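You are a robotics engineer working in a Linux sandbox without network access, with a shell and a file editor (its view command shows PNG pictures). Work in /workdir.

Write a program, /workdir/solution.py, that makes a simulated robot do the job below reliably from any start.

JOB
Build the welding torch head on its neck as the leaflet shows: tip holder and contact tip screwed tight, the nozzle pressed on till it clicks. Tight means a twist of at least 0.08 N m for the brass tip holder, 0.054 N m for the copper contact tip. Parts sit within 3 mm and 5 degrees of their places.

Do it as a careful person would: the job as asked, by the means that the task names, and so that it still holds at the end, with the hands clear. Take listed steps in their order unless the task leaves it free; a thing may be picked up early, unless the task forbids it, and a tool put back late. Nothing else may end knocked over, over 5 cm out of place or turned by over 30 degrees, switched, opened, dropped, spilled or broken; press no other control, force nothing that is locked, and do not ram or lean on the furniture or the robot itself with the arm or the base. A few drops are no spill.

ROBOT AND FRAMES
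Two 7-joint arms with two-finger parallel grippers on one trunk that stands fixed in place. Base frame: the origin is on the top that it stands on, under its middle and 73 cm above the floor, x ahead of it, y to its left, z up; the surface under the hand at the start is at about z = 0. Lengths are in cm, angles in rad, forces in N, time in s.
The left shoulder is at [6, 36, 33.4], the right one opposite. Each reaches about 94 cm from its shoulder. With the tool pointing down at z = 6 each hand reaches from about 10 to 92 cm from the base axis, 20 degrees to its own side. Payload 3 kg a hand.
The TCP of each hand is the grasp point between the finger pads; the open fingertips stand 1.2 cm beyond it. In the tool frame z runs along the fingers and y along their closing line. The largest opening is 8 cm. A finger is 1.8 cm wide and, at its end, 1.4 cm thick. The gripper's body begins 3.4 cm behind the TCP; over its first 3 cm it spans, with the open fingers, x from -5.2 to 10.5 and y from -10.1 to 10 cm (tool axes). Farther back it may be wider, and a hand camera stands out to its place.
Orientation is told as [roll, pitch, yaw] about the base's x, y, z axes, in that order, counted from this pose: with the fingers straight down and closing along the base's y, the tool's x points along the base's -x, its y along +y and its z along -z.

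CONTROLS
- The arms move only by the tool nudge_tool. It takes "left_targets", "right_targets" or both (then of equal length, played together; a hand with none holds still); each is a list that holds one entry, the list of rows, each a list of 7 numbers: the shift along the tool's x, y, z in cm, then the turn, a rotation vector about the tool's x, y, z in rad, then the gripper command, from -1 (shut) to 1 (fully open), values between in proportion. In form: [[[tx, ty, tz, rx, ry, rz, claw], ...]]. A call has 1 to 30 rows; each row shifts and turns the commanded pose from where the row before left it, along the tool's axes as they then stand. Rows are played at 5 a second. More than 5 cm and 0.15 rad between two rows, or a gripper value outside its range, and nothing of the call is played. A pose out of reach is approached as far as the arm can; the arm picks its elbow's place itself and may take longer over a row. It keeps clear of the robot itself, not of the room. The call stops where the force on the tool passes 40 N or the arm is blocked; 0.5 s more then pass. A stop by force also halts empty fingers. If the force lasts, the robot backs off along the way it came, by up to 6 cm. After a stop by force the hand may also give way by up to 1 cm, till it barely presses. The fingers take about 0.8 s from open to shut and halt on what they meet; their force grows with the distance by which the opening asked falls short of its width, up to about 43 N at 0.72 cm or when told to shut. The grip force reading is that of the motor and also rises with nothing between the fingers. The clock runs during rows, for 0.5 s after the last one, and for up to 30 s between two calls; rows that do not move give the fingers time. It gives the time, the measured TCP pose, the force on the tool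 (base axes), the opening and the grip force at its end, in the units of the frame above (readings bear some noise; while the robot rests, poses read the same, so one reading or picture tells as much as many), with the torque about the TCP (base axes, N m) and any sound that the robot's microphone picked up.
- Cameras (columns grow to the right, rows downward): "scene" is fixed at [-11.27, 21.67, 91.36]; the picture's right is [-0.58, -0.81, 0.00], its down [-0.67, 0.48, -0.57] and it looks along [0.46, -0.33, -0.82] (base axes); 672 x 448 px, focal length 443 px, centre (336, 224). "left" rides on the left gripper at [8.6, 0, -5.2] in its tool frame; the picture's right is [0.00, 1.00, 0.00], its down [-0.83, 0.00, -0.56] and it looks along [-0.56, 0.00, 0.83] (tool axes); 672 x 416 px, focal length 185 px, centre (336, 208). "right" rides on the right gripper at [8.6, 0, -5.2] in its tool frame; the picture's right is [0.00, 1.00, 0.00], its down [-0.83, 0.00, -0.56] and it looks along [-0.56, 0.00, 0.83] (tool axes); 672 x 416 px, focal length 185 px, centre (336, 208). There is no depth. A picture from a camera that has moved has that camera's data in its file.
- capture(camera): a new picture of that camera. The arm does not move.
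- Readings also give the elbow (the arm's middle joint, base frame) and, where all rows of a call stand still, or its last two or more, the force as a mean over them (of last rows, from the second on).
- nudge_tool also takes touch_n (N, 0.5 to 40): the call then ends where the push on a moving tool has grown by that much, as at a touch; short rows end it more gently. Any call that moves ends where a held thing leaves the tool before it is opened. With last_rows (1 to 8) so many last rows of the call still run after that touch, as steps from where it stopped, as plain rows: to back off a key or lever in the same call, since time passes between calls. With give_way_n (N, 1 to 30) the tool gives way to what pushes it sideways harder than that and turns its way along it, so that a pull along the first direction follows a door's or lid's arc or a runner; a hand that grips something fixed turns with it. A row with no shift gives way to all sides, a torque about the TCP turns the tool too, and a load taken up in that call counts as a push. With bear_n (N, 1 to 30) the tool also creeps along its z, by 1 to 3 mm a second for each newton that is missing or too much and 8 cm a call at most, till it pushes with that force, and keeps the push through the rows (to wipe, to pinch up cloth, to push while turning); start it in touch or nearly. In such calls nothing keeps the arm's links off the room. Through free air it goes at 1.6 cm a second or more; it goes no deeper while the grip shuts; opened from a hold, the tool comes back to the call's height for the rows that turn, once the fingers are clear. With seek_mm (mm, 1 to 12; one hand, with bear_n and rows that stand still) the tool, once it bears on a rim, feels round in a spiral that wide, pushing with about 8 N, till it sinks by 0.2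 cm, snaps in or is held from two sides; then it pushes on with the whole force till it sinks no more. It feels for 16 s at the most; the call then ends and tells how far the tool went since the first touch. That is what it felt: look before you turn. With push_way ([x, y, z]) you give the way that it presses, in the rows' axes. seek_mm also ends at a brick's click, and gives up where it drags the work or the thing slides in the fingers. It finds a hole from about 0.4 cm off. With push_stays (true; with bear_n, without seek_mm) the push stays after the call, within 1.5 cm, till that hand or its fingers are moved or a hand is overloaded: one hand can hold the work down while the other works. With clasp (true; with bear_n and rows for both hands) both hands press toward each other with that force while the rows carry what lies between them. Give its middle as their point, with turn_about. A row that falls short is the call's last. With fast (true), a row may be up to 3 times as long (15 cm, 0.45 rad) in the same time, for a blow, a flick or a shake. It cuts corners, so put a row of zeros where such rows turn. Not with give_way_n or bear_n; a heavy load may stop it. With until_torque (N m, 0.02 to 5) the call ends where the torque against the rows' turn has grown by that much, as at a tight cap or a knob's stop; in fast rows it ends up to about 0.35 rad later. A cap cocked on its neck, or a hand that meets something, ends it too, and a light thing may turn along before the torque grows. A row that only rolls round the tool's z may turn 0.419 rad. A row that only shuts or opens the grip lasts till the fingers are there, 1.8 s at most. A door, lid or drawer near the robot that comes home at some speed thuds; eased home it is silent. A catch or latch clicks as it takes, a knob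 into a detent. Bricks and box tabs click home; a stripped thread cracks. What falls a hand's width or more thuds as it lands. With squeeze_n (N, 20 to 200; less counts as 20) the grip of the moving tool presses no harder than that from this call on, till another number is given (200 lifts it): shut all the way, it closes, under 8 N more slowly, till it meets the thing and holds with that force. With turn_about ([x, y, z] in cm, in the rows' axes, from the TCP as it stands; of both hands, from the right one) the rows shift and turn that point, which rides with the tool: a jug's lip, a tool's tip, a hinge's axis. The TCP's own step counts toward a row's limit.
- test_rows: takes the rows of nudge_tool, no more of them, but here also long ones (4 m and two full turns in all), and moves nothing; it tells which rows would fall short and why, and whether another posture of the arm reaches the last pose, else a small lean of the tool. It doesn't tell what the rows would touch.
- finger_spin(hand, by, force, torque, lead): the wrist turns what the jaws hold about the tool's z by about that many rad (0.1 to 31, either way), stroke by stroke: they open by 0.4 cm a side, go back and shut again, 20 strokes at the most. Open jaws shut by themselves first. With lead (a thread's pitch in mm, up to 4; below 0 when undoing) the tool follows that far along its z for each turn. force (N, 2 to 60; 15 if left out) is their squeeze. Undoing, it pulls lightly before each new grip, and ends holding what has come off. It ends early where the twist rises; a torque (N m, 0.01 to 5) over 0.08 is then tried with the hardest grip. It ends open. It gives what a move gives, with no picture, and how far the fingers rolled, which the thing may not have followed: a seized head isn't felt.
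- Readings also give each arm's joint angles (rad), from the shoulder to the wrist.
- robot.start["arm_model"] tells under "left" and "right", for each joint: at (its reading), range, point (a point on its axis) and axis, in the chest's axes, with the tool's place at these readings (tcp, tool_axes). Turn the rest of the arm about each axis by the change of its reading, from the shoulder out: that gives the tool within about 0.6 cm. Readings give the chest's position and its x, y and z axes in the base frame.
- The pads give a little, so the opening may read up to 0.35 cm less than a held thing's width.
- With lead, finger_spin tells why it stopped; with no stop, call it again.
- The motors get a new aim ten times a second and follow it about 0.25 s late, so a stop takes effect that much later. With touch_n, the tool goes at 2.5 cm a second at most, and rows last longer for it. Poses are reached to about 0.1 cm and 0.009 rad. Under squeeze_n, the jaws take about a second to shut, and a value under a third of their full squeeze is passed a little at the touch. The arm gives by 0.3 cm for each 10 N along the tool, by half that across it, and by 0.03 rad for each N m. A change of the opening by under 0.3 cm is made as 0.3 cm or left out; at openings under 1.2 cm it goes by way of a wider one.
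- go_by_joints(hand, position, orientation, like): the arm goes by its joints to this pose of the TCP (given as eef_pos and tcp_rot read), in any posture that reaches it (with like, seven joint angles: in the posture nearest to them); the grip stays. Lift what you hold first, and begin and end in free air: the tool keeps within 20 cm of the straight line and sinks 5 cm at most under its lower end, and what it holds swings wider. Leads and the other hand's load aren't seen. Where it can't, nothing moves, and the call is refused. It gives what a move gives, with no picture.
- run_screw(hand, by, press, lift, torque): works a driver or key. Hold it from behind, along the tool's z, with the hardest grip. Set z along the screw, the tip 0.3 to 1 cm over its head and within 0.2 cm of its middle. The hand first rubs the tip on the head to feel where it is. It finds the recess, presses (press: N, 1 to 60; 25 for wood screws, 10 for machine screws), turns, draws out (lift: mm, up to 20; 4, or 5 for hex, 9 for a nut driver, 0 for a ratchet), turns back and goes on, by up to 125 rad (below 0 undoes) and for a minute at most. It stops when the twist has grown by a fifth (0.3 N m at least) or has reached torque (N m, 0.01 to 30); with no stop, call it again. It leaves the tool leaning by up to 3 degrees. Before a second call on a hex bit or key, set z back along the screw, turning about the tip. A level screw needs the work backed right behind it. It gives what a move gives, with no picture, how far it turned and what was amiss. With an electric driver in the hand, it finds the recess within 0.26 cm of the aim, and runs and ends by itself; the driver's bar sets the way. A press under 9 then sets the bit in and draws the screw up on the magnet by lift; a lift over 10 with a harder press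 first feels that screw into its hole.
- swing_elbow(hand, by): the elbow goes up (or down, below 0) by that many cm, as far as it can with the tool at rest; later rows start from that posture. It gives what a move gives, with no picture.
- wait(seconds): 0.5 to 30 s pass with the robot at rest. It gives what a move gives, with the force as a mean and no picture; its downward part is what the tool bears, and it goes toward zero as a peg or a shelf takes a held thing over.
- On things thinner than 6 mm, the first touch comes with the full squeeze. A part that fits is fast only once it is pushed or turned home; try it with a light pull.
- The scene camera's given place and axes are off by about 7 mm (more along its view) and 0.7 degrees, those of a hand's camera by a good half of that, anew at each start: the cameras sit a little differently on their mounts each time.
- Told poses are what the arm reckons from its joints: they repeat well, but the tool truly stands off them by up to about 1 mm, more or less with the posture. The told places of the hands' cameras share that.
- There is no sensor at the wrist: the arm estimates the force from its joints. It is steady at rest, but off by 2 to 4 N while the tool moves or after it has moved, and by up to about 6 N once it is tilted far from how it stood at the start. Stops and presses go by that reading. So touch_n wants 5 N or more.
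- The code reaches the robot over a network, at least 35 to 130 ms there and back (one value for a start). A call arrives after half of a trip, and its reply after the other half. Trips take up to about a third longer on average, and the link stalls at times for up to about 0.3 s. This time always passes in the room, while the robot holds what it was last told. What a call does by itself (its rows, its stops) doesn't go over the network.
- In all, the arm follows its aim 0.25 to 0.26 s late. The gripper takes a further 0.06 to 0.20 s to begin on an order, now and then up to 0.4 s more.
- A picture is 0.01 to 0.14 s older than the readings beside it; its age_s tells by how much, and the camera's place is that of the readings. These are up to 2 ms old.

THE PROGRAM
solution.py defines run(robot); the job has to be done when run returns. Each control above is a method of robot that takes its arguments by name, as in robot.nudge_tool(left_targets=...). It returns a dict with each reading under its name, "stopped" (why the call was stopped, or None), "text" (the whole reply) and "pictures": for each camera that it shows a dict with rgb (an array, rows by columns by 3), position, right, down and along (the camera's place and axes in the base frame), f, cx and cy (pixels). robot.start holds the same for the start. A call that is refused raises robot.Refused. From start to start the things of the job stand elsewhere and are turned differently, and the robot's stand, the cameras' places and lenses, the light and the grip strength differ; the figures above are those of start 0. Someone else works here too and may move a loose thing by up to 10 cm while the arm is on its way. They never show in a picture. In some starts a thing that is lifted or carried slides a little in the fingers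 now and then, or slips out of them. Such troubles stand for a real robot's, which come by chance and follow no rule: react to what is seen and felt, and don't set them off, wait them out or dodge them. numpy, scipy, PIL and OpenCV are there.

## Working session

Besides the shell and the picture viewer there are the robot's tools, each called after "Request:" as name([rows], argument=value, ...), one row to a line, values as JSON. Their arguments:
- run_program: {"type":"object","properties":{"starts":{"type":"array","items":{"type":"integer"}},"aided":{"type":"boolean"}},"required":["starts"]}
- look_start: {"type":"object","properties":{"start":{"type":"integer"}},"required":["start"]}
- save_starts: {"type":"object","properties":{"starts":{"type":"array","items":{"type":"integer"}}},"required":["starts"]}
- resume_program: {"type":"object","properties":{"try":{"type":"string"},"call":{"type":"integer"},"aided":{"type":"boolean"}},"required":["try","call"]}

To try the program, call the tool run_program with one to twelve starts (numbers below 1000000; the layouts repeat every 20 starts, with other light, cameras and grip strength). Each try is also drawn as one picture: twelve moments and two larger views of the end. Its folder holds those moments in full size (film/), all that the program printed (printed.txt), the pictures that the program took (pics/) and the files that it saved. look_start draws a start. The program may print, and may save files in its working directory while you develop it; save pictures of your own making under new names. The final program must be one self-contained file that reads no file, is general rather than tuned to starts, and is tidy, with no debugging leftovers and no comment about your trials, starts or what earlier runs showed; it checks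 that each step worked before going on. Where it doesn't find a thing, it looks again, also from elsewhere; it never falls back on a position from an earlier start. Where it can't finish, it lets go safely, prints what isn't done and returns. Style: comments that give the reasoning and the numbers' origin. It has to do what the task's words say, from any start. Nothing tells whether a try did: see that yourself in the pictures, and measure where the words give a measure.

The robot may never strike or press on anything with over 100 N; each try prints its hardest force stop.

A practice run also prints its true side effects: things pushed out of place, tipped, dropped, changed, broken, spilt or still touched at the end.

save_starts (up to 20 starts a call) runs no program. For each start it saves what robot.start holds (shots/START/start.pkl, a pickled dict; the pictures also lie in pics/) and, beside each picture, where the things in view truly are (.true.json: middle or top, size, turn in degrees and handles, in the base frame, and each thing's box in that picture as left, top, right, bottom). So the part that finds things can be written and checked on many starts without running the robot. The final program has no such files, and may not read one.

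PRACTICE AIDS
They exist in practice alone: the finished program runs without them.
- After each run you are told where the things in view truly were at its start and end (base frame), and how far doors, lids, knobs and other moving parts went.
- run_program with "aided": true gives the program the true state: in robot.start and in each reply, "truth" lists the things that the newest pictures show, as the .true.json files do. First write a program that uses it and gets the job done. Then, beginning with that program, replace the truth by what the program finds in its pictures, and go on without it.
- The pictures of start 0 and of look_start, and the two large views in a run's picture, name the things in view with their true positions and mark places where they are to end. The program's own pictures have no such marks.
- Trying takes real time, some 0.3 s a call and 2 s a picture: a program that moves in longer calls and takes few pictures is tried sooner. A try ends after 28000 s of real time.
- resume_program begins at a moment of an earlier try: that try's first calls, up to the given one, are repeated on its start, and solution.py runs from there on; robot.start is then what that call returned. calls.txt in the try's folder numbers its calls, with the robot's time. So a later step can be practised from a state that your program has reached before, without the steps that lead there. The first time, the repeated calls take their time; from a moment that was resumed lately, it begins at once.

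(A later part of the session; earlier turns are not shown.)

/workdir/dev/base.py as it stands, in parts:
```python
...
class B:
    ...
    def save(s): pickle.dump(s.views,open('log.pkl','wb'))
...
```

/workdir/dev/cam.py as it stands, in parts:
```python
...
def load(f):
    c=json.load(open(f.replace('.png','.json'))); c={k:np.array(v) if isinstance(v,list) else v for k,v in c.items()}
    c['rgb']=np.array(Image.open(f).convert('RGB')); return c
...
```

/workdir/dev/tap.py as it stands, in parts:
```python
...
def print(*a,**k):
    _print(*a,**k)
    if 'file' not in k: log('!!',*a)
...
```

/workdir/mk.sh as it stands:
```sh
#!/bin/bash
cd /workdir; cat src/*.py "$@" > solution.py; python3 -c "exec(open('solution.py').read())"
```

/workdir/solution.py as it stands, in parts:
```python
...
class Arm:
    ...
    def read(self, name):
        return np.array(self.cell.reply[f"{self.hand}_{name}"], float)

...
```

```bash
cd /workdir && sed -n 60,200p src/20_camera.py; sed -n 90,200p src/30_parts.py; cat src/48_joints.py
```

```text
    def inside(self, pixels, margin=2):
        size = np.array(self.rgb.shape[1::-1])
        return np.all((pixels > margin) & (pixels < size - margin), axis=-1)

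    def sees(self, points):
        """Which points are in the picture and behind no screen."""
        seen = ((points - self.at) @ self.axes[:, 2] > 1) & self.inside(self.project(points))
        for screen in self.screens:
            seen &= ~behind(screen, self.at, points)
        return seen

    def unscreened(self):
        """The picture's pixels that show no screen."""
        pixels = np.stack(np.meshgrid(*[np.arange(n) + 0.5 for n in self.rgb.shape[1::-1]]), -1)
        rays = np.dstack([(pixels - self.centre) / self.f, np.ones(pixels.shape[:2])]) @ self.axes.T
        return cv2.erode(np.float32(self.sees(self.at + 100 * rays)), np.ones((9, 9)))

    def normals(self, points, tangents, outward):
        """Picture places of points on an edge, and the edge's normals toward the side `outward`."""
        pixels = self.project(points)
        along = unit(self.project(points + 0.01 * tangents) - pixels + 1e-9)
        normal = along[:, ::-1] * [-1, 1]
        side = np.sum(normal * (self.project(points + 0.01 * outward) - pixels), 1)
        return pixels, normal * np.where(side < 0, -1, 1)[:, None]

    def find_edges(self, pixels, normals, reach, channels, rise):
        """The steepest step within `reach` pixels along each normal, and its steepness.

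        `channels` maps colours to the values that matter, `rise` their slopes to the one sought."""
        steps = np.arange(-reach - 2, reach + 2.01, 0.25)
        line = pixels[:, None] + steps[:, None] * normals[:, None]
        aside = (normals[:, ::-1] * [-1, 1])[:, None]
        profile = sum(sample(self.rgb, line + k * aside) for k in (-1, 0, 1)) / 3
        slope = rise(4 * ndimage.gaussian_filter1d(channels(profile), 3, axis=1, order=1))
        liked = slope * (1 - 0.4 * (steps / reach) ** 2)  # of two like steps, the nearer
        peak = (slope >= np.roll(slope, 1, 1)) & (slope > np.roll(slope, -1, 1)) & (np.abs(steps) <= reach)
        rows, i = np.arange(len(pixels)), np.argmax(np.where(peak, liked, -1e9)[:, 1:-1], 1) + 1
        a, b, c = slope[rows, i - 1], slope[rows, i], slope[rows, i + 1]
        offset = steps[i] + 0.125 * (a - c) / np.minimum(a - 2 * b + c, -1e-6)
        good = peak[rows, i] & self.inside(pixels, reach + 2)
        return pixels + np.where(good, offset, 0)[:, None] * normals, np.where(good, b, 0)


def improve(e, misses, weights, far):
    """Least squares for unknowns e, each counted in its expected spread, which holds it near nil.
    Misses beyond `far` are weighed down afresh in each round."""
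    for _ in range(4):
        miss = misses(e)
        slopes = np.column_stack([(misses(e + 1e-3 * d) - miss) / 1e-3 for d in np.eye(len(e))])
        trust = weights ** 2 / (1 + (miss / far) ** 2)
        e = e - np.linalg.solve(slopes.T * trust @ slopes + np.eye(len(e)), slopes.T * trust @ miss + e)
    return e


def pad_edges(opening):
    """Sharp edges of the black finger pads in the tool frame: points, tangents and outward sides.
    The sizes were measured with a calibrated camera."""
    x, tip, root = 0.822, 1.02, -0.515  # the pad's half width and its two ends
    rows = []
    for side in (1, -1):
        flip, shift = np.array([1, side, 1]), np.array([0, side * opening / 2, 0])
        for a, b, out, n in (((x, 0.1, tip), (x, 0.7, tip), (0, 0, 1), 5),
                             ((-x, 0.05, root), (-x, 0.6, root), (-1, 0, 0), 5),
                             ((x, 0.92, tip), (x, 0.92, root), (0, 1, 0), 12),
                             ((x, 0.785, root), (-x, 0.785, root), (0, 1, 0), 8)):
            a, b = a * flip + shift, b * flip + shift
            rows += [(a + (b - a) * t, b - a, out * flip) for t in np.linspace(0.15, 0.85, n)]
    return [np.array(column) for column in zip(*rows)]


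def rough_shift(pictures):
    """A camera's shift on its mount from the open pads' middles: across its view by where they
    are, along it by how far apart they look. Only the pads are dark against every background."""
    picture, opening = max(pictures, key=lambda pair: pair[1])
    greys = [other["rgb"].mean(2) for other, width in pictures if width > opening - 0.2]
    dark = np.all([grey < 0.55 * np.median(grey[240:350]) for grey in greys], 0).astype(np.float32)
    cover = cv2.blur(dark, (21, 43))  # a pad's size in pixels
    pads = np.array([[0.0, side * (opening / 2 + 0.4), 0.25] for side in (-1, 1)])

    def expected(shift):
        return View(picture, *mounted(np.r_[shift, 0, 0, 0])).project(pads)

    seen = []
    for u, v in expected(np.zeros(3)).astype(int):
        window = cover[v - 20:v + 21, u - 20:u + 21]
        seen.append(np.argwhere(window >= 0.98 * window.max()).mean(0)[::-1] + [u - 19.5, v - 19.5])
    return least_squares(lambda shift: (expected(shift) - seen).ravel(), np.zeros(3)).x


def calibrate(pictures):
    """How a hand camera sits on its mount, from (picture, opening) pairs of the empty fingers.

    Returns the mount's error and the share of the pads' edges that fit it."""
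    # The mount is stated to be good to some 0.4 cm and 0.004 rad an axis. The last unknown is by
    # how many pixels blur moves the edges.
    spread = np.array([0.4] * 3 + [0.004] * 3 + [0.3])
    e = np.r_[rough_shift(pictures), 0, 0, 0, 0] / spread
    for reach in (6, 4, 2.5, 2):
        found, count = [], 0
        for picture, opening in pictures:
            points, tangents, outward = pad_edges(opening)
            view = View(picture, *mounted(e * spread))
            pixels, normals = view.normals(points, tangents, outward)
            edges, steep = view.find_edges(pixels, normals, reach, lambda rgb: rgb.mean(2), lambda slope: slope)
            found.append((view, points[steep > 3], edges[steep > 3], normals[steep > 3]))
            count += len(points)

        def misses(e):
            for view, *_ in found:
                view.at, view.axes = mounted(e * spread)
            return e[6] * spread[6] + np.concatenate([np.sum((view.project(points) - edges) * normals, 1)
                                                      for view, points, edges, normals in found])

        e = improve(e, misses, 1 / 0.5, 0.15 * reach)  # an edge point is good to 0.5 px
    return (e * spread)[:6], np.sum(np.abs(misses(e)) < 0.6) / count

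    def flipped(self):
        return Solid(self.shape, self.at, -self.axis)

    def contains(self, points):
        s = (points - self.at) @ self.axis
        r = np.linalg.norm(points - self.at - s[..., None] * self.axis, axis=-1)
        return r < np.interp(s, self.shape.s, self.shape.r, 0, 0) - 0.03

    def edges(self, view):
        """What a view shows of the outline and of a bore's mouth: points, tangents, sides away
        from the part's own surface, and which of them belong to the mouth."""
        shape, axis = self.shape, self.axis
        height = (view.at - self.at) @ axis
        front = view.at - self.at - height * axis
        distance, front = np.linalg.norm(front), unit(front + 1e-9)
        aside = np.cross(axis, front)

        def radial(angle):
            return np.multiply.outer(np.cos(angle), front) + np.multiply.outer(np.sin(angle), aside)

        rows = []  # height, radius, angle, tangent (round, along, out), side (out, along), mouth
        s, r = shape.s, shape.r
        ds, dr = unit(np.column_stack([np.diff(s), np.diff(r)])).T
        round_ = np.linspace(0, 2 * np.pi, 36, endpoint=False)
        facing = (ds * (distance * np.cos(round_)[:, None] - r[1:]) - dr * (height - s[1:])) > 0
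        for i in range(1, len(ds)):
            # A rim is outline where only one of the two faces that meet in it is turned to the eye.
            rows += [(s[i], r[i], a, 1, 0, 0, ds[i - 1] + ds[i], -dr[i - 1] - dr[i], 0)
                     for a in round_[facing[:, i - 1] != facing[:, i]][::1 if r[i] > 0.45 else 2]]
            # A cone or cylinder is outline along the two lines where the line of sight grazes it.
            graze = (r[i] + dr[i] / max(ds[i], 1e-9) * (height - s[i])) / max(distance, 1e-9)
            if ds[i] > 0 and abs(graze) < 1:
                n = int((s[i + 1] - s[i]) / (0.2 * shape.radius) + 0.5)
                rows += [(s[i] + t * (s[i + 1] - s[i]), r[i] + t * (r[i + 1] - r[i]), sign * np.arccos(graze),
                          0, ds[i], dr[i], ds[i], -dr[i], 0)
                         for t in (np.arange(n) + 0.5) / max(n, 1) for sign in (1, -1)]
        for end, bore in zip((-1, 1), shape.bores):
            if bore and end * height - shape.length / 2 > 0.3 * distance:
                rows += [(end * shape.length / 2, bore, a, 1, 0, 0, -1, 0, 1) for a in round_[::2]]
        table = np.array(rows)
        out, round_ = radial(table[:, 2]), radial(table[:, 2] + np.pi / 2)
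        points = self.at + table[:, :1] * axis + table[:, 1:2] * out
        tangents = table[:, 3:4] * round_ + table[:, 4:5] * axis + table[:, 5:6] * out
        sides, mouth = table[:, 6:7] * out + table[:, 7:8] * axis, table[:, 8] > 0
        sight = points + np.linspace(-2, 2, 20)[:, None, None] * unit(view.at - points)
        keep = view.sees(points) & (mouth | ~self.contains(sight).any(0))
        return points[keep], tangents[keep], sides[keep], mouth[keep]


def search(guesses, views, shifts=np.zeros((1, 3)), blur=1.0):
    """Try each guess at each shift. Returns (score, solid) for each guess, the best first.

    The score is the mean cosine between the picture's gradient and the edge's normal, so it
    hardly depends on the light; gradients no steeper than the grain count for little."""
    finish = guesses[0].shape.finish
    scores, counts = np.zeros((len(guesses), len(shifts))), np.zeros((len(guesses), 1))
    for view in views:
        smooth = cv2.GaussianBlur(finish.channels(view.rgb), (0, 0), blur)
        slopes = [cv2.Sobel(smooth, cv2.CV_32F, *d, ksize=1) / 2 for d in ((1, 0), (0, 1))]
        for k, guess in enumerate(guesses):
            points, tangents, sides, mouth = guess.edges(view)
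            if len(points) < 8:
                continue
            pixels, normals = view.normals(points, tangents, sides)
            pixels = pixels + (view.project(guess.at + shifts) - view.project(guess.at))[:, None]
            (gx, gy), (nx, ny) = (sample(slope, pixels) for slope in slopes), np.float32(normals.T[..., None])
            over, along = (finish.step(slope, mouth, guess.aloft) for slope in (gx * nx + gy * ny, gx * ny - gy * nx))
            scores[k] += np.sum(over / np.sqrt(over ** 2 + along ** 2 + 16 / blur), 1)
            counts[k] += len(points)
    scores /= counts + 15  # so that a few edge points can't score high by chance
    found = [(row.max(), guess._replace(at=guess.at + shifts[row.argmax()])) for row, guess in zip(scores, guesses)]
    return sorted(found, key=lambda pair: -pair[0])


def refine(solid, views, axes, spread, reaches=(3, 2, 1.5)):
    """Fit a solid to the edges in the views. `spread` is how far it is expected to be off: three
    shifts along and three turns about `axes`."""
    def moved(e):
        return guess.at + axes @ (e[:3] * spread[:3]), turn(axes @ (e[3:] * spread[3:]))

    def misses(e):
        at, R = moved(e)
        return np.concatenate([np.sum((view.project(at + local @ R.T) - edges) * normals, 1)
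                               for view, local, edges, normals in found])

    guess, finish, e = solid, solid.shape.finish, np.zeros(6)
    for reach in reaches:
        found, weights = [], []
        for view in views:
            points, tangents, sides, mouth = solid.edges(view)
            if len(points) < 8:
                continue
            pixels, normals = view.normals(points, tangents, sides)
            edges, steep = view.find_edges(pixels, normals, reach, finish.channels,
                                           lambda slopes: finish.step(slopes, mouth[:, None], guess.aloft))
            keep = steep > 2.5  # grey levels a pixel; the grain reaches about 1.5
            found.append((view, (points[keep] - solid.at) @ moved(e)[1], edges[keep], normals[keep]))
            # Neighbouring edge points err alike, so each counts as good to 1 px at best. A mouth's
            # edge is a chamfer, whose look changes with the light, so it weighs less.
            weights.append((np.minimum(steep / 8, 1) * np.where(mouth, 0.5, 1))[keep])
        if found:
            e = improve(e, misses, np.concatenate(weights), 0.3 * reach)
        at, R = moved(e)
        solid = Solid(guess.shape, at, R @ guess.axis)
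    return solid


# ---------------------------------------------------------------- the arm's joints

class Joints:
    """One arm's kinematics, from the model that the robot gives. Postures come in batches."""

    def __init__(self, start, hand):
        model = start["arm_model"][hand]
        chest, origin = np.array(start["chest axes"]).T, np.array(start["chest position"])
        self.rest, self.range = np.array(model["at"]), np.array(model["range"])
        self.points = np.array(model["point"]) @ chest.T + origin
        self.axes = unit(np.array(model["axis"]) @ chest.T)
        self.tcp = chest @ model["tcp"] + origin
        self.tool = turn(rotvec_of(chest @ np.array(model["tool_axes"]).T))
        self.shoulder = self.points[0]

    def forward(self, q):
        """The TCP, the tool's axes, and a point and the axis of each joint."""
        turns = turn(((q - self.rest)[..., None] * self.axes).reshape(-1, 3)).reshape(-1, 7, 3, 3)
        R, shift = np.tile(np.eye(3), (len(q), 1, 1)), np.zeros((len(q), 3))
        points, axes = np.empty((2, len(q), 7, 3))
        for i in range(7):
            points[:, i], axes[:, i] = R @ self.points[i] + shift, R @ self.axes[i]
            R = R @ turns[:, i]
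            shift = points[:, i] - R @ self.points[i]
        return R @ self.tcp + shift, R @ self.tool, points, axes

    def solve(self, p, R, q, lean):
        """Newton's method from postures q, with the elbow `lean` cm to the left of the upright
        plane through shoulder and wrist (None: as it is). Returns the postures and which of
        them reach the pose."""
        left = unit(np.cross(UP, p - 20 * R[:, 2] - self.shoulder))
        if lean is None:
            lean = (self.forward(q)[2][:, 3] - self.shoulder) @ left
        for _ in range(30):
            at, tool, points, axes = self.forward(q)
            miss = np.column_stack([(p - at) / 30, rotvec_of(R @ tool.transpose(0, 2, 1)),
                                    (lean - (points[:, 3] - self.shoulder) @ left) / 30])
            elbow = np.cross(axes, points[:, 3:4] - points) @ left * (np.arange(7) < 3)
            J = np.concatenate([np.cross(axes, at[:, None] - points) / 30, axes, elbow[..., None] / 30], 2)
            step = np.linalg.solve(J @ J.transpose(0, 2, 1) + 1e-3 * np.eye(7), J @ miss[..., None])[..., 0]
            q = q + step / np.maximum(1, 2 * np.abs(step).max(1, keepdims=True))
            q = np.clip(q, self.range[:, 0] + 0.08, self.range[:, 1] - 0.08)
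            if np.abs(step).max() < 1e-3:
                break
        return q, np.linalg.norm(miss[:, :6], axis=1) < 3e-3

    def postures(self, p, R, near):
        """Postures that reach a pose, the easiest first: joints mid-range, elbow upright, and
        not far from `near`."""
        out = p - 20 * R[:, 2] - self.shoulder  # the wrist lies 20 cm behind the TCP
        bearing = self.axes[0, 2] * np.arctan2(out[1], out[0])
        lean, roll = np.meshgrid([0.0, -7, 7, -14, 14], [-2.7, -0.8, 1.1])
        seeds = np.array([[bearing, 0.3, 0, 2.3, 0, 0.7, r] for r in roll.ravel()])
        q, reached = self.solve(p, R, seeds, lean.ravel())
        strain = (q - self.range.mean(1)) / np.ptp(self.range, axis=1) * 2
        cost = (np.sum(strain ** 8 + 0.02 * (q - near) ** 2, 1) + 0.1 * q[:, 2] ** 2
                + 0.3 * (lean.ravel() / 14) ** 2)
        found = []
        for i in np.argsort(cost):
            # With the upper arm twisted further, the arm can hardly get from one place to the next.
            if reached[i] and abs(q[i, 2]) < 1.3 and all(np.abs(q[i] - other).max() > 0.15 for other in found):
                found.append(q[i])
        return found
```

```bash
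cd /workdir && python3 - <<'E'
import re
s=open('src/10_basics.py').read(); open('src/10_basics.py','w').write(re.sub(r'\n{4,}','\n\n\n',s))
E
./mk.sh && grep -c "" solution.py && awk 'length>120' solution.py | wc -l && grep -nE "open\(|truth|pickle|log\(" solution.py; python3 -m pyflakes solution.py 2>&1 | head; cp solution.py final_067.py
```

```text
1780
0
1276:            green = np.log(sample(view.rgb, view.project(centre + circles))[..., 1] + 3)
python3.13: No module named pyflakes
```

Request:
run_program(starts=[300,301,302,303,304,305,306,307,308,309,310,311])

```text
start 300: the program ran to its end; ended at 1054 s after 448 calls; force stops 0; side effects: none; picture: runs/067_start300/film.png
truly, at the start (base frame, cm): insulator ring middle [27.8, 2.9, 0.6], turned -118.0 degrees; gas diffuser middle [12.9, -3.3, 1.1], turned -131.0 degrees; brass tip holder middle [34.9, -13.9, 0.7], turned 74.0 degrees; copper contact tip middle [39.4, -22.5, 0.5], turned 16.0 degrees; gas nozzle middle [28.4, -23.5, 1.2], turned 87.0 degrees; torch head leaflet middle [55.4, -0.9, 13.3], turned -89.0 degrees; power board leaflet middle [62.4, -60.0, 13.3], turned -90.0 degrees; board relay middle [42.5, -42.9, 2.1], turned 0.0 degrees; striped capacitor middle [42.0, -36.5, 3.5], turned -90.0 degrees; board relay middle [35.5, -42.9, 2.1], turned 0.0 degrees; striped capacitor middle [35.0, -36.5, 3.5], turned 0.0 degrees; pink parts pad middle [35.0, -39.5, 0.6], turned -90.0 degrees; ring choke middle [28.0, -42.9, 2.6], turned 0.0 degrees; striped capacitor middle [28.0, -36.5, 3.5], turned -180.0 degrees
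truly, at the end (base frame, cm): insulator ring middle [37.0, -8.0, 7.6], turned -147.0 degrees; gas diffuser middle [37.0, -8.0, 9.3], turned 170.0 degrees; brass tip holder middle [37.0, -8.0, 9.5], turned 28.0 degrees; copper contact tip middle [37.0, -8.0, 11.7], turned 31.0 degrees; gas nozzle middle [37.1, -8.0, 9.5], turned -62.0 degrees; power board leaflet middle [62.4, -60.0, 13.3], turned -90.0 degrees; board relay middle [42.5, -42.9, 2.1], turned 0.0 degrees; striped capacitor middle [42.0, -36.5, 3.5], turned -90.0 degrees; board relay middle [35.5, -42.9, 2.1], turned 0.0 degrees
The torch head is built.

start 301: the program ran to its end; ended at 1358 s after 660 calls; force stops 1, the hardest at 40 N; side effects: none; picture: runs/067_start301/film.png
truly, at the start (base frame, cm): insulator ring middle [15.1, 6.8, 0.6], turned -6.0 degrees; gas diffuser middle [25.4, 4.5, 1.1], turned -72.0 degrees; brass tip holder middle [37.4, -1.3, 0.7], turned 62.0 degrees; copper contact tip middle [16.5, 19.8, 0.5], turned 110.0 degrees; gas nozzle middle [32.3, -17.7, 1.2], turned -12.0 degrees; torch head leaflet middle [54.0, -2.3, 13.3], turned -90.0 degrees; striped capacitor middle [37.0, -31.5, 3.5], turned -90.0 degrees; board relay middle [37.5, -37.9, 2.1], turned 0.0 degrees; striped capacitor middle [30.0, -31.5, 3.5], turned 0.0 degrees; power board leaflet middle [57.4, -55.0, 13.3], turned -90.0 degrees; board relay middle [30.5, -37.9, 2.1], turned 0.0 degrees; pink parts pad middle [30.0, -34.5, 0.6], turned -90.0 degrees; striped capacitor middle [23.0, -31.5, 3.5], turned 180.0 degrees; ring choke middle [23.0, -37.9, 2.6], turned 0.0 degrees
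truly, at the end (base frame, cm): insulator ring middle [32.0, -3.0, 7.6], turned 32.0 degrees; gas diffuser middle [32.0, -3.0, 9.3], turned -43.0 degrees; brass tip holder middle [32.0, -3.0, 9.5], turned 34.0 degrees; copper contact tip middle [32.0, -3.0, 11.7], turned -25.0 degrees; gas nozzle middle [32.0, -3.0, 9.5], turned -60.0 degrees; power board leaflet middle [57.4, -55.0, 13.3], turned -90.0 degrees
Attempt 1: the insulator ring is not where it was seen.
The torch head is built.

start 302: the program ran to its end; ended at 1019 s after 490 calls; force stops 0; side effects: none; picture: runs/067_start302/film.png
truly, at the start (base frame, cm): insulator ring middle [30.5, 1.2, 0.6], turned -146.0 degrees; gas diffuser middle [42.2, -4.6, 1.1], turned 65.0 degrees; brass tip holder middle [41.3, 8.7, 0.7], turned -170.0 degrees; copper contact tip middle [36.4, 4.9, 0.5], turned 145.0 degrees; gas nozzle middle [23.5, 2.0, 1.2], turned 180.0 degrees; torch head leaflet middle [60.4, 2.8, 13.3], turned -87.0 degrees; striped capacitor middle [42.0, -36.5, 3.5], turned -90.0 degrees; board relay middle [42.5, -42.9, 2.1], turned 0.0 degrees; power board leaflet middle [62.4, -60.0, 13.3], turned -90.0 degrees; striped capacitor middle [35.0, -36.5, 3.5], turned 0.0 degrees
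truly, at the end (base frame, cm): copper contact tip middle [37.0, -8.0, 11.7], turned -25.0 degrees; gas nozzle middle [37.1, -8.0, 9.5], turned -119.0 degrees; power board leaflet middle [62.4, -60.0, 13.3], turned -90.0 degrees; board relay middle [42.5, -42.9, 2.1], turned 0.0 degrees; striped capacitor middle [42.0, -36.5, 3.5], turned -90.0 degrees; board relay middle [35.5, -42.9, 2.1], turned 0.0 degrees
The torch head is built.

start 303: the program ran to its end; ended at 1016 s after 450 calls; force stops 0; side effects: none; picture: runs/067_start303/film.png
truly, at the start (base frame, cm): insulator ring middle [35.2, -5.9, 0.6], turned 22.0 degrees; gas diffuser middle [27.0, -7.7, 1.1], turned 127.0 degrees; brass tip holder middle [35.0, 24.9, 0.7], turned -82.0 degrees; copper contact tip middle [44.6, 4.2, 0.5], turned 16.0 degrees; gas nozzle middle [19.5, -5.5, 1.2], turned -11.0 degrees; power board leaflet middle [62.4, -45.0, 13.3], turned -90.0 degrees; torch head leaflet middle [60.0, 8.1, 13.3], turned -84.0 degrees; striped capacitor middle [42.0, -21.5, 3.5], turned -90.0 degrees; board relay middle [42.5, -27.9, 2.1], turned 0.0 degrees; striped capacitor middle [35.0, -21.5, 3.5], turned 0.0 degrees; board relay middle [35.5, -27.9, 2.1], turned 0.0 degrees; pink parts pad middle [35.0, -24.5, 0.6], turned -90.0 degrees
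truly, at the end (base frame, cm): copper contact tip middle [37.0, 7.0, 11.7], turned 45.0 degrees; gas nozzle middle [37.0, 7.0, 9.5], turned -61.0 degrees; power board leaflet middle [62.4, -45.0, 13.3], turned -90.0 degrees; grey parts pad middle [35.0, -65.5, 1.1], turned -90.0 degrees
The torch head is built.

start 304: the program ran to its end; ended at 1340 s after 728 calls; force stops 0; side effects: none; picture: runs/067_start304/film.png
truly, at the start (base frame, cm): insulator ring middle [11.8, 14.5, 0.6], turned -139.0 degrees; gas diffuser middle [23.8, 23.0, 1.1], turned -76.0 degrees; brass tip holder middle [20.2, -21.3, 0.7], turned -152.0 degrees; copper contact tip middle [40.9, 5.7, 0.5], turned 39.0 degrees; gas nozzle middle [34.7, 15.1, 1.2], turned -48.0 degrees; torch head leaflet middle [56.0, 1.5, 13.3], turned -90.0 degrees; striped capacitor middle [37.0, -31.5, 3.5], turned -90.0 degrees; board relay middle [37.5, -37.9, 2.1], turned 0.0 degrees; striped capacitor middle [30.0, -31.5, 3.5], turned 0.0 degrees
truly, at the end (base frame, cm): insulator ring middle [32.0, -3.0, 7.6], turned -111.0 degrees; gas diffuser middle [23.8, 23.0, 1.1], turned -76.0 degrees; brass tip holder middle [29.7, -23.0, 0.7], turned 74.0 degrees; copper contact tip middle [40.9, 5.7, 0.5], turned 39.0 degrees; gas nozzle middle [34.7, 15.1, 1.2], turned -48.0 degrees; power board leaflet middle [57.4, -55.0, 13.3], turned -90.0 degrees
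Attempt 1: the tip holder is not where it was seen.
Attempt 2: the tip holder does not show.
Attempt 3: the tip holder does not show.
Attempt 4: the tip holder is not where it was seen.
Attempt 5: the tip holder is not where it was seen.
Attempt 6: the tip holder does not show.
Attempt 7: the tip holder is not where it was seen.
Attempt 8: the tip holder is not where it was seen.
Attempt 9: the fingers did not close on the tip holder.
Attempt 10: the tip holder is not where it was seen.
Attempt 11: the tip holder is not where it was seen.
Attempt 12: the tip holder is not where it was seen.
Attempt 13: the tip holder is not where it was seen.
Attempt 14: the tip holder is not where it was seen.
Attempt 15: the tip holder does not show.
Not fitted: tip holder, gas diffuser, contact tip, gas nozzle.

start 305: the program ran to its end; ended at 1941 s after 1013 calls; force stops 0; side effects: none; picture: runs/067_start305/film.png
truly, at the start (base frame, cm): insulator ring middle [18.1, 2.1, 0.6], turned 102.0 degrees; gas diffuser middle [31.3, 34.5, 1.1], turned -42.0 degrees; brass tip holder middle [24.6, 20.3, 0.7], turned -61.0 degrees; copper contact tip middle [29.6, 16.7, 0.5], turned 170.0 degrees; gas nozzle middle [18.6, 10.3, 1.2], turned 1.0 degrees; torch head leaflet middle [53.4, 20.9, 13.3], turned -92.0 degrees; striped capacitor middle [42.0, -16.5, 3.5], turned -90.0 degrees; board relay middle [42.5, -22.9, 2.1], turned 0.0 degrees
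truly, at the end (base frame, cm): gas nozzle middle [37.0, 12.0, 9.5], turned -49.0 degrees; power board leaflet middle [62.4, -40.0, 13.3], turned -90.0 degrees; grey parts pad middle [35.0, -60.5, 1.1], turned -90.0 degrees; fan housing middle [36.0, -80.5, 2.1], turned -90.0 degrees
Attempt 1: the gas nozzle slipped out of the fingers.
Attempt 2: the gas nozzle is not where it was seen.
Attempt 3: the gas nozzle slipped out of the fingers.
Attempt 4: the gas nozzle slipped out of the fingers.
Attempt 5: the gas nozzle slipped out of the fingers.
The torch head is built.

start 306: the program ran to its end; ended at 1275 s after 625 calls; force stops 0; side effects: none; picture: runs/067_start306/film.png
truly, at the start (base frame, cm): insulator ring middle [18.1, -2.2, 0.6], turned 22.0 degrees; gas diffuser middle [27.9, -10.0, 1.1], turned 56.0 degrees; brass tip holder middle [24.9, 7.8, 0.7], turned -111.0 degrees; copper contact tip middle [24.3, 2.1, 0.5], turned -138.0 degrees; gas nozzle middle [14.2, 7.3, 1.2], turned -34.0 degrees; torch head leaflet middle [52.9, 5.3, 13.3], turned -86.0 degrees; striped capacitor middle [37.0, -31.5, 3.5], turned -90.0 degrees; board relay middle [37.5, -37.9, 2.1], turned 0.0 degrees; striped capacitor middle [30.0, -31.5, 3.5], turned 0.0 degrees; pink parts pad middle [30.0, -34.5, 0.6], turned -90.0 degrees; board relay middle [30.5, -37.9, 2.1], turned 0.0 degrees; striped capacitor middle [23.0, -31.5, 3.5], turned -180.0 degrees; power board leaflet middle [57.4, -55.0, 13.3], turned -90.0 degrees; contact tip rack middle [21.0, -9.5, 0.6], turned -90.0 degrees
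truly, at the end (base frame, cm): copper contact tip middle [32.0, -3.0, 11.7], turned -36.0 degrees; gas nozzle middle [32.0, -3.0, 9.5], turned -110.0 degrees; power board leaflet middle [57.4, -55.0, 13.3], turned -90.0 degrees
Attempt 1: the tip holder slipped out of the fingers.
The torch head is built.

start 307: the program ran to its end; ended at 1031 s after 450 calls; force stops 0; side effects: none; picture: runs/067_start307/film.png
truly, at the start (base frame, cm): insulator ring middle [26.9, -8.0, 0.6], turned -40.0 degrees; gas diffuser middle [25.9, -13.6, 1.1], turned -10.0 degrees; brass tip holder middle [24.9, 5.7, 0.7], turned -171.0 degrees; copper contact tip middle [40.1, -9.3, 0.5], turned 135.0 degrees; gas nozzle middle [32.9, 10.6, 1.2], turned 45.0 degrees; torch head leaflet middle [57.5, -8.5, 13.3], turned -91.0 degrees; striped capacitor middle [37.0, -36.5, 3.5], turned -90.0 degrees; striped capacitor middle [30.0, -36.5, 3.5], turned 0.0 degrees; board relay middle [37.5, -42.9, 2.1], turned 0.0 degrees; striped capacitor middle [23.0, -36.5, 3.5], turned -180.0 degrees; board relay middle [30.5, -42.9, 2.1], turned 0.0 degrees; pink parts pad middle [30.0, -39.5, 0.6], turned -90.0 degrees; contact tip rack middle [21.0, -14.5, 0.6], turned -90.0 degrees
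truly, at the end (base frame, cm): copper contact tip middle [32.0, -8.0, 11.7], turned 39.0 degrees; gas nozzle middle [32.0, -8.1, 9.6], turned -119.0 degrees; power board leaflet middle [57.4, -60.0, 13.3], turned -90.0 degrees; board relay middle [37.5, -42.9, 2.1], turned 0.0 degrees
The torch head is built.

start 308: the program ran to its end; ended at 1206 s after 595 calls; force stops 0; side effects: none; picture: runs/067_start308/film.png
truly, at the start (base frame, cm): insulator ring middle [36.9, -5.9, 0.6], turned -106.0 degrees; gas diffuser middle [29.0, -22.3, 1.1], turned 38.0 degrees; brass tip holder middle [33.2, -14.2, 0.7], turned 9.0 degrees; copper contact tip middle [20.8, -24.9, 0.5], turned 144.0 degrees; gas nozzle middle [13.2, 1.7, 1.2], turned 147.0 degrees; torch head leaflet middle [53.0, 1.6, 13.3], turned -93.0 degrees; power board leaflet middle [57.4, -60.0, 13.3], turned -90.0 degrees; board relay middle [37.5, -42.9, 2.1], turned 0.0 degrees; striped capacitor middle [37.0, -36.5, 3.5], turned -90.0 degrees; board relay middle [30.5, -42.9, 2.1], turned 0.0 degrees; striped capacitor middle [30.0, -36.5, 3.5], turned 0.0 degrees; pink parts pad middle [30.0, -39.5, 0.6], turned -90.0 degrees; ring choke middle [23.0, -42.9, 2.6], turned 0.0 degrees; striped capacitor middle [23.0, -36.5, 3.5], turned -180.0 degrees
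truly, at the end (base frame, cm): copper contact tip middle [32.0, -8.0, 11.7], turned -32.0 degrees; gas nozzle middle [32.0, -7.9, 9.5], turned -112.0 degrees; power board leaflet middle [57.4, -60.0, 13.3], turned -90.0 degrees; board relay middle [37.5, -42.9, 2.1], turned 0.0 degrees
The torch head is built.

start 309: the program ran to its end; ended at 1247 s after 600 calls; force stops 0; side effects: none; picture: runs/067_start309/film.png
truly, at the start (base frame, cm): insulator ring middle [37.8, -5.6, 0.6], turned -157.0 degrees; gas diffuser middle [30.3, -15.3, 1.1], turned 36.0 degrees; brass tip holder middle [35.6, -15.8, 0.7], turned 11.0 degrees; copper contact tip middle [27.7, -11.1, 0.9], turned 177.0 degrees; gas nozzle middle [22.6, 0.0, 1.2], turned -77.0 degrees; torch head leaflet middle [54.3, -5.9, 13.3], turned -93.0 degrees; power board leaflet middle [57.4, -60.0, 13.3], turned -90.0 degrees; striped capacitor middle [37.0, -36.5, 3.5], turned -90.0 degrees; board relay middle [37.5, -42.9, 2.1], turned 0.0 degrees; striped capacitor middle [30.0, -36.5, 3.5], turned 0.0 degrees; board relay middle [30.5, -42.9, 2.1], turned 0.0 degrees; pink parts pad middle [30.0, -39.5, 0.6], turned -90.0 degrees; striped capacitor middle [23.0, -36.5, 3.5], turned -180.0 degrees; ring choke middle [23.0, -42.9, 2.6], turned 0.0 degrees
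truly, at the end (base frame, cm): insulator ring middle [32.0, -8.0, 7.6], turned -174.0 degrees; gas diffuser middle [32.0, -8.0, 9.3], turned -66.0 degrees; brass tip holder middle [32.0, -8.0, 9.5], turned -27.0 degrees; copper contact tip middle [32.0, -8.0, 11.7], turned 63.0 degrees; gas nozzle middle [32.0, -8.0, 9.5], turned -67.0 degrees; power board leaflet middle [57.4, -60.0, 13.3], turned -90.0 degrees; board relay middle [37.5, -42.9, 2.1], turned 0.0 degrees
Attempt 1: the contact tip is not where it was seen.
The torch head is built.

start 310: the program ran to its end; ended at 2275 s after 1127 calls; force stops 0; side effects: none; picture: runs/067_start310/film.png
truly, at the start (base frame, cm): insulator ring middle [34.7, 23.9, 0.6], turned 117.0 degrees; gas diffuser middle [25.8, -3.8, 1.1], turned -11.0 degrees; brass tip holder middle [24.4, 22.4, 0.7], turned -123.0 degrees; copper contact tip middle [40.7, 1.9, 0.5], turned -86.0 degrees; gas nozzle middle [13.8, 19.3, 1.2], turned 30.0 degrees; torch head leaflet middle [57.8, 14.4, 13.3], turned -99.0 degrees; striped capacitor middle [42.0, -16.5, 3.5], turned -90.0 degrees; striped capacitor middle [35.0, -16.5, 3.5], turned 0.0 degrees; contact tip rack middle [26.0, 5.5, 0.6], turned -90.0 degrees; board relay middle [42.5, -22.9, 2.1], turned 0.0 degrees; pink parts pad middle [35.0, -19.5, 0.6], turned -90.0 degrees; striped capacitor middle [28.0, -16.5, 3.5], turned 180.0 degrees; board relay middle [35.5, -22.9, 2.1], turned 0.0 degrees
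truly, at the end (base frame, cm): insulator ring middle [37.0, 12.0, 7.6], turned -115.0 degrees; gas diffuser middle [37.0, 12.0, 9.3], turned -51.0 degrees; gas nozzle middle [36.1, 11.9, 14.4], turned 53.0 degrees; power board leaflet middle [62.4, -40.0, 13.3], turned -90.0 degrees; grey parts pad middle [35.0, -60.5, 1.1], turned -90.0 degrees; fan housing middle [36.0, -80.5, 2.1], turned -90.0 degrees
Attempt 1: the tip holder slipped out of the fingers.
Attempt 1: the gas nozzle slipped out of the fingers.
Attempt 2: the gas nozzle slipped out of the fingers.
Attempt 3: the gas nozzle slipped out of the fingers.
Attempt 4: the gas nozzle slipped out of the fingers.
Attempt 5: the gas nozzle does not show.
Attempt 6: the gas nozzle does not show.
Attempt 7: the gas nozzle does not show.
Attempt 8: the gas nozzle does not show.
Attempt 9: the gas nozzle does not show.
Attempt 10: the gas nozzle does not show.
Attempt 11: the gas nozzle does not show.
Attempt 12: the gas nozzle does not show.
Attempt 13: the gas nozzle does not show.
Attempt 14: the gas nozzle does not show.
Attempt 15: the gas nozzle does not show.
Not fitted: gas nozzle.

start 311: the program ran to its end; ended at 1196 s after 580 calls; force stops 0; side effects: none; picture: runs/067_start311/film.png
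truly, at the start (base frame, cm): insulator ring middle [12.5, 6.6, 0.6], turned 67.0 degrees; gas diffuser middle [37.0, -9.6, 1.1], turned -136.0 degrees; brass tip holder middle [42.4, 11.4, 0.7], turned 169.0 degrees; copper contact tip middle [32.5, 21.0, 0.5], turned -84.0 degrees; gas nozzle middle [21.1, 6.8, 1.2], turned 135.0 degrees; torch head leaflet middle [58.7, -6.0, 13.3], turned -92.0 degrees; striped capacitor middle [42.0, -26.5, 3.5], turned -90.0 degrees; board relay middle [42.5, -32.9, 2.1], turned 0.0 degrees
truly, at the end (base frame, cm): copper contact tip middle [37.0, 2.0, 11.7], turned 128.0 degrees; gas nozzle middle [37.1, 2.0, 9.5], turned -127.0 degrees; power board leaflet middle [62.4, -50.0, 13.3], turned -90.0 degrees; grey parts pad middle [35.0, -70.5, 1.1], turned -90.0 degrees
Attempt 1: the contact tip slipped out of the fingers.
The torch head is built.
```

```bash
cd /workdir; cmp solution.py final_067.py && echo same; ls runs/067_start304 runs/067_start304/pics | head -40; ls runs/067_start304/pics | wc -l; ls runs/067_start310/pics | tail -8; head -5 runs/067_start301/calls.txt
```

```text
same
runs/067_start304:
calls.txt
film
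film.png
pics
printed.txt
solution.py

runs/067_start304/pics:
000_left.json
000_left.png
000_right.json
000_right.png
000_scene.json
000_scene.png
016_left.json
016_left.png
018_left.json
018_left.png
020_left.json
020_left.png
023_left.json
023_left.png
028_left.json
028_left.png
031_left.json
031_left.png
033_left.json
033_left.png
043_right.json
043_right.png
045_right.json
045_right.png
048_right.json
048_right.png
050_right.json
050_right.png
056_right.json
056_right.png
058_right.json
310
980_left.json
980_left.png
982_left.json
982_left.png
992_right.json
992_right.png
994_right.json
994_right.png
1 1.8 s nudge_tool
2 3.8 s nudge_tool
3 5.9 s go_by_joints
4 8.7 s go_by_joints
5 10.7 s go_by_joints
```

View /workdir/runs/067_start310/film.png

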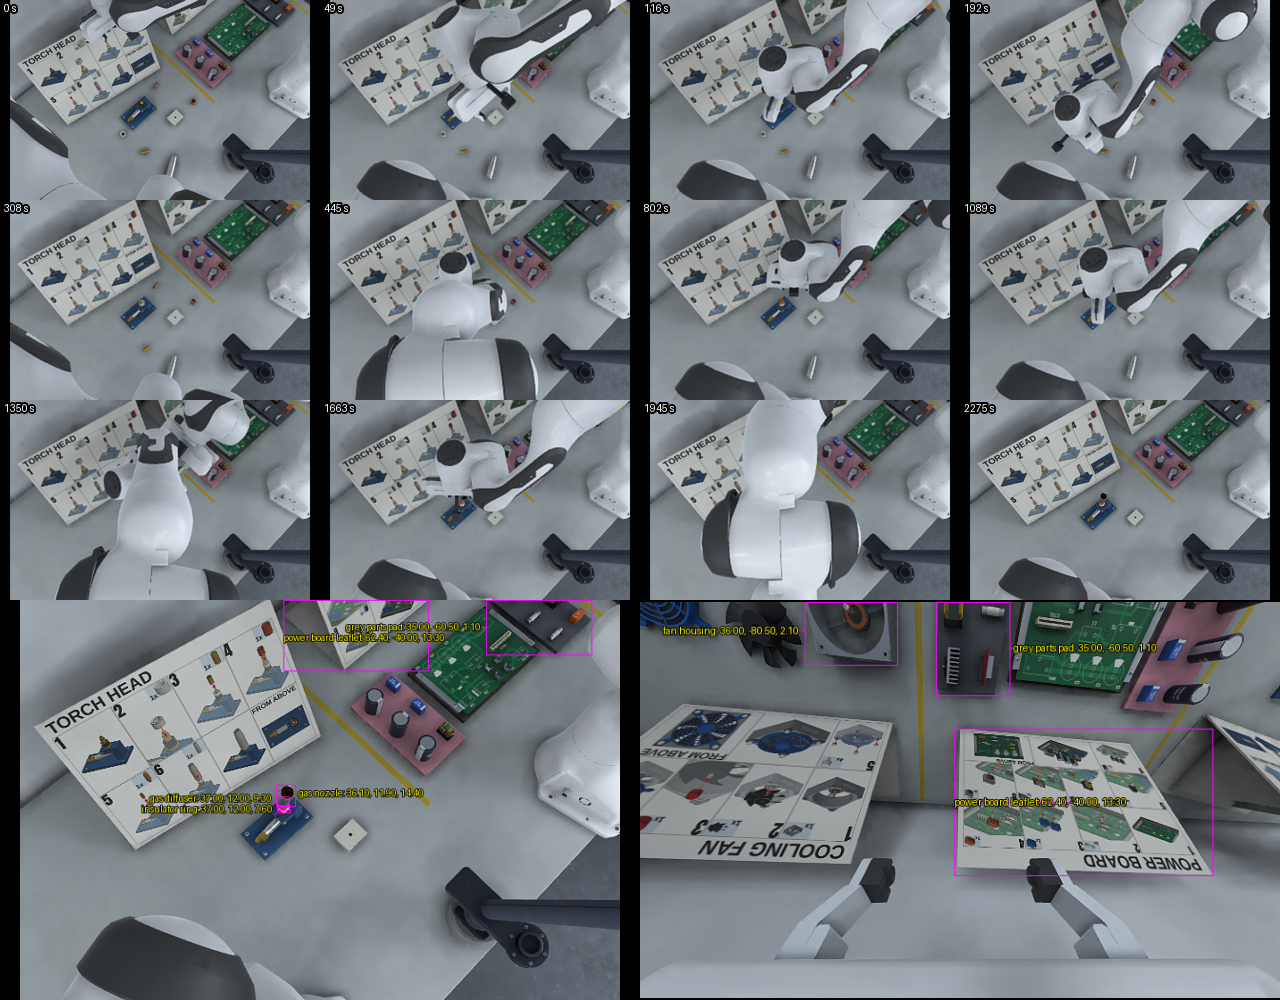

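View /workdir/runs/067_start304/film.png

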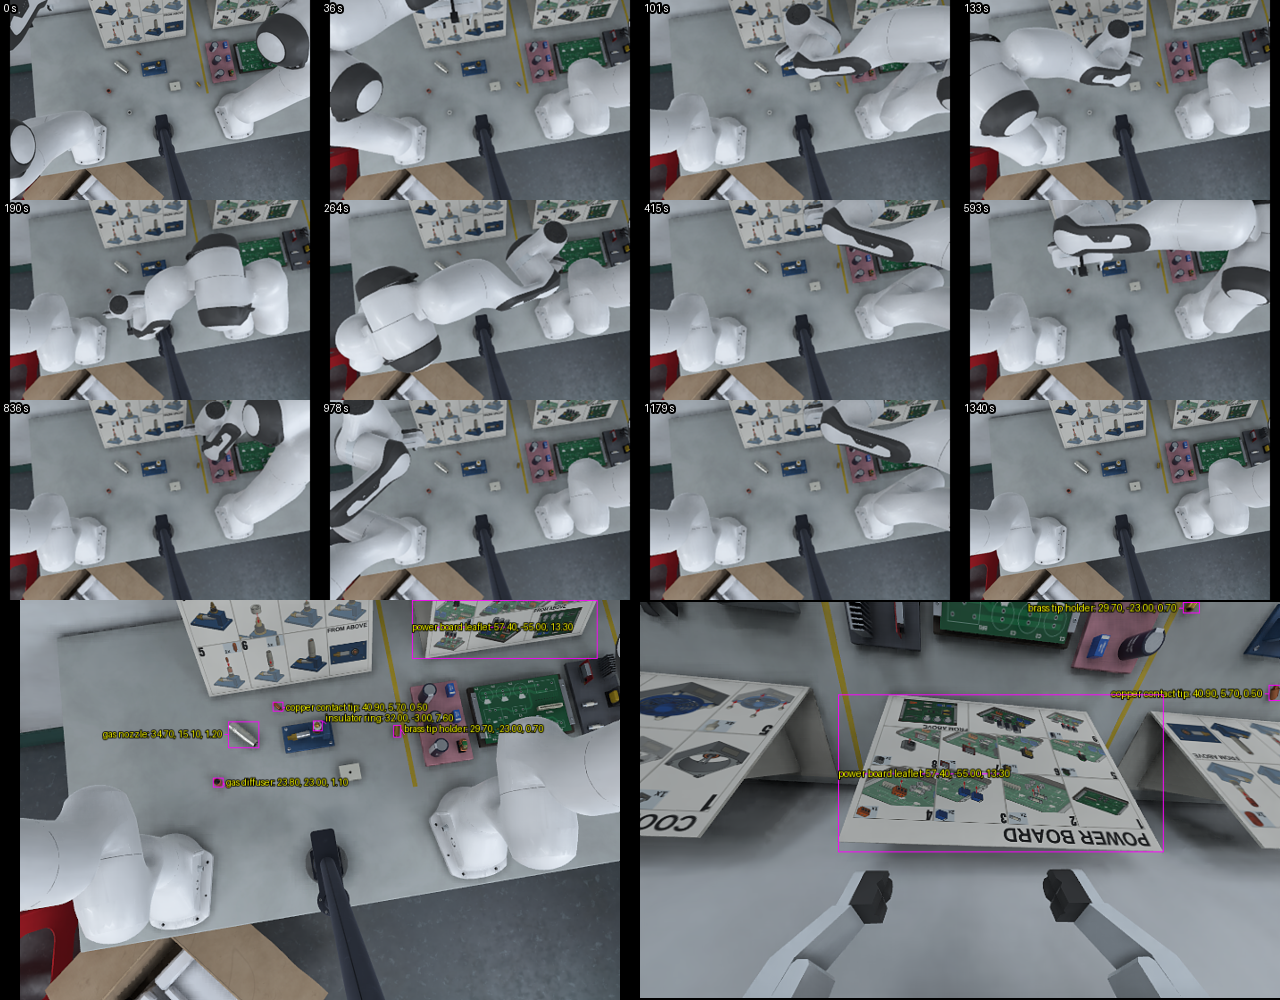

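```bash
cd /workdir && cat runs/067_start304/pics/056_right.json | head -30; python3 - <<'E'
import glob,json,numpy as np
for run,pt in (('067_start304',[29.7,-23,0.7]),('067_start310',[36.1,11.9,14.4])):
    out=[]
    for f in sorted(glob.glob(f'runs/{run}/pics/*.json'),key=lambda f:int(f.split('/')[-1].split('_')[0])):
        j=json.load(open(f))
        p=np.array(j['position']); out.append((f.split('/')[-1][:-5],round(np.linalg.norm(p-pt))))
    print(run,len(out),out[-60:] if '304' in run else out[-24:])
E
grep -n "" runs/067_start301/printed.txt; grep -v -E "nudge_tool$|capture$|go_by_joints$|test_rows$|finger_spin$" runs/067_start301/calls.txt | head
```

```text
{"position": [19.81, 9.9, 39.2], "right": [-0.0013, 1.0, 0.0047], "down": [1.0, 0.0012, 0.0046], "along": [0.0046, 0.0047, -1.0], "f": 185.2, "cx": 336.0, "cy": 208.0, "age_s": 0.099}067_start304 155 [('472_right', 12), ('480_right', 27), ('488_right', 31), ('495_right', 10), ('501_right', 10), ('504_right', 8), ('514_right', 52), ('516_right', 43), ('518_right', 35), ('526_left', 42), ('528_left', 47), ('531_left', 52), ('538_left', 12), ('546_left', 23), ('554_left', 26), ('563_left', 10), ('566_left', 8), ('571_left', 10), ('574_left', 8), ('579_left', 10), ('584_left', 11), ('591_left', 46), ('593_left', 53), ('596_left', 59), ('604_right', 47), ('606_right', 40), ('608_right', 35), ('619_left', 15), ('634_left', 7), ('641_left', 42), ('643_left', 45), ('645_left', 47), ('653_right', 59), ('655_right', 50), ('657_right', 40), ('668_left', 14), ('675_left', 42), ('677_left', 47), ('679_left', 52), ('687_right', 52), ('689_right', 43), ('691_right', 35), ('699_right', 12), ('707_right', 27), ('715_right', 32), ('722_right', 10), ('725_right', 8), ('732_right', 47), ('734_right', 40), ('736_right', 35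), ('745_left', 46), ('747_left', 53), ('749_left', 59), ('756_left', 14), ('763_left', 42), ('765_left', 45), ('767_left', 47), ('776_right', 59), ('778_right', 50), ('780_right', 40)]
067_start310 214 [('1095_right', 11), ('1097_right', 10), ('1103_right', 33), ('1105_right', 28), ('1107_right', 31), ('1115_left', 44), ('1117_left', 32), ('1119_left', 24), ('1129_right', 11), ('1131_right', 10), ('1137_right', 30), ('1139_right', 29), ('1141_right', 35), ('1149_left', 37), ('1151_left', 26), ('1153_left', 22), ('1163_right', 11), ('1165_right', 10), ('1171_right', 34), ('1173_right', 35), ('1175_right', 44), ('1183_left', 34), ('1185_left', 25), ('1187_left', 27)]
1:Attempt 1: the insulator ring is not where it was seen.
2:The torch head is built.
```

```bash
cd /workdir && python3 - <<'E'
from PIL import Image
import json,numpy as np
def crop(run,name,pt,half,size=400):
    j=json.load(open(f'runs/{run}/pics/{name}.json')); d=np.array(pt)-j['position']
    x,y,z=d@j['right'],d@j['down'],d@j['along']; u,v=x/z*j['f']+j['cx'],y/z*j['f']+j['cy']; h=half/z*j['f']
    return Image.open(f'runs/{run}/pics/{name}.png').convert('RGB').resize((size,size),Image.BICUBIC,box=None).resize((1,1)) if z<=0 else Image.open(f'runs/{run}/pics/{name}.png').convert('RGB').crop((int(u-h),int(v-h),int(u+h),int(v+h))).resize((size,size),Image.BICUBIC)
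c=Image.new('RGB',(1600,1200))
for i,n in enumerate(['732_right','734_right','736_right','745_left','776_right','778_right','780_right','763_left']): c.paste(crop('067_start304',n,[29.7,-23,.7],7),(i%4*400,i//4*400))
for i,n in enumerate(['1163_right','1165_right','1153_left','1139_right']): c.paste(crop('067_start310',n,[36.1,11.9,13.4],8),(i*400,800))
c.save('/tmp/a.png')
E
```

```text
(no output)
```

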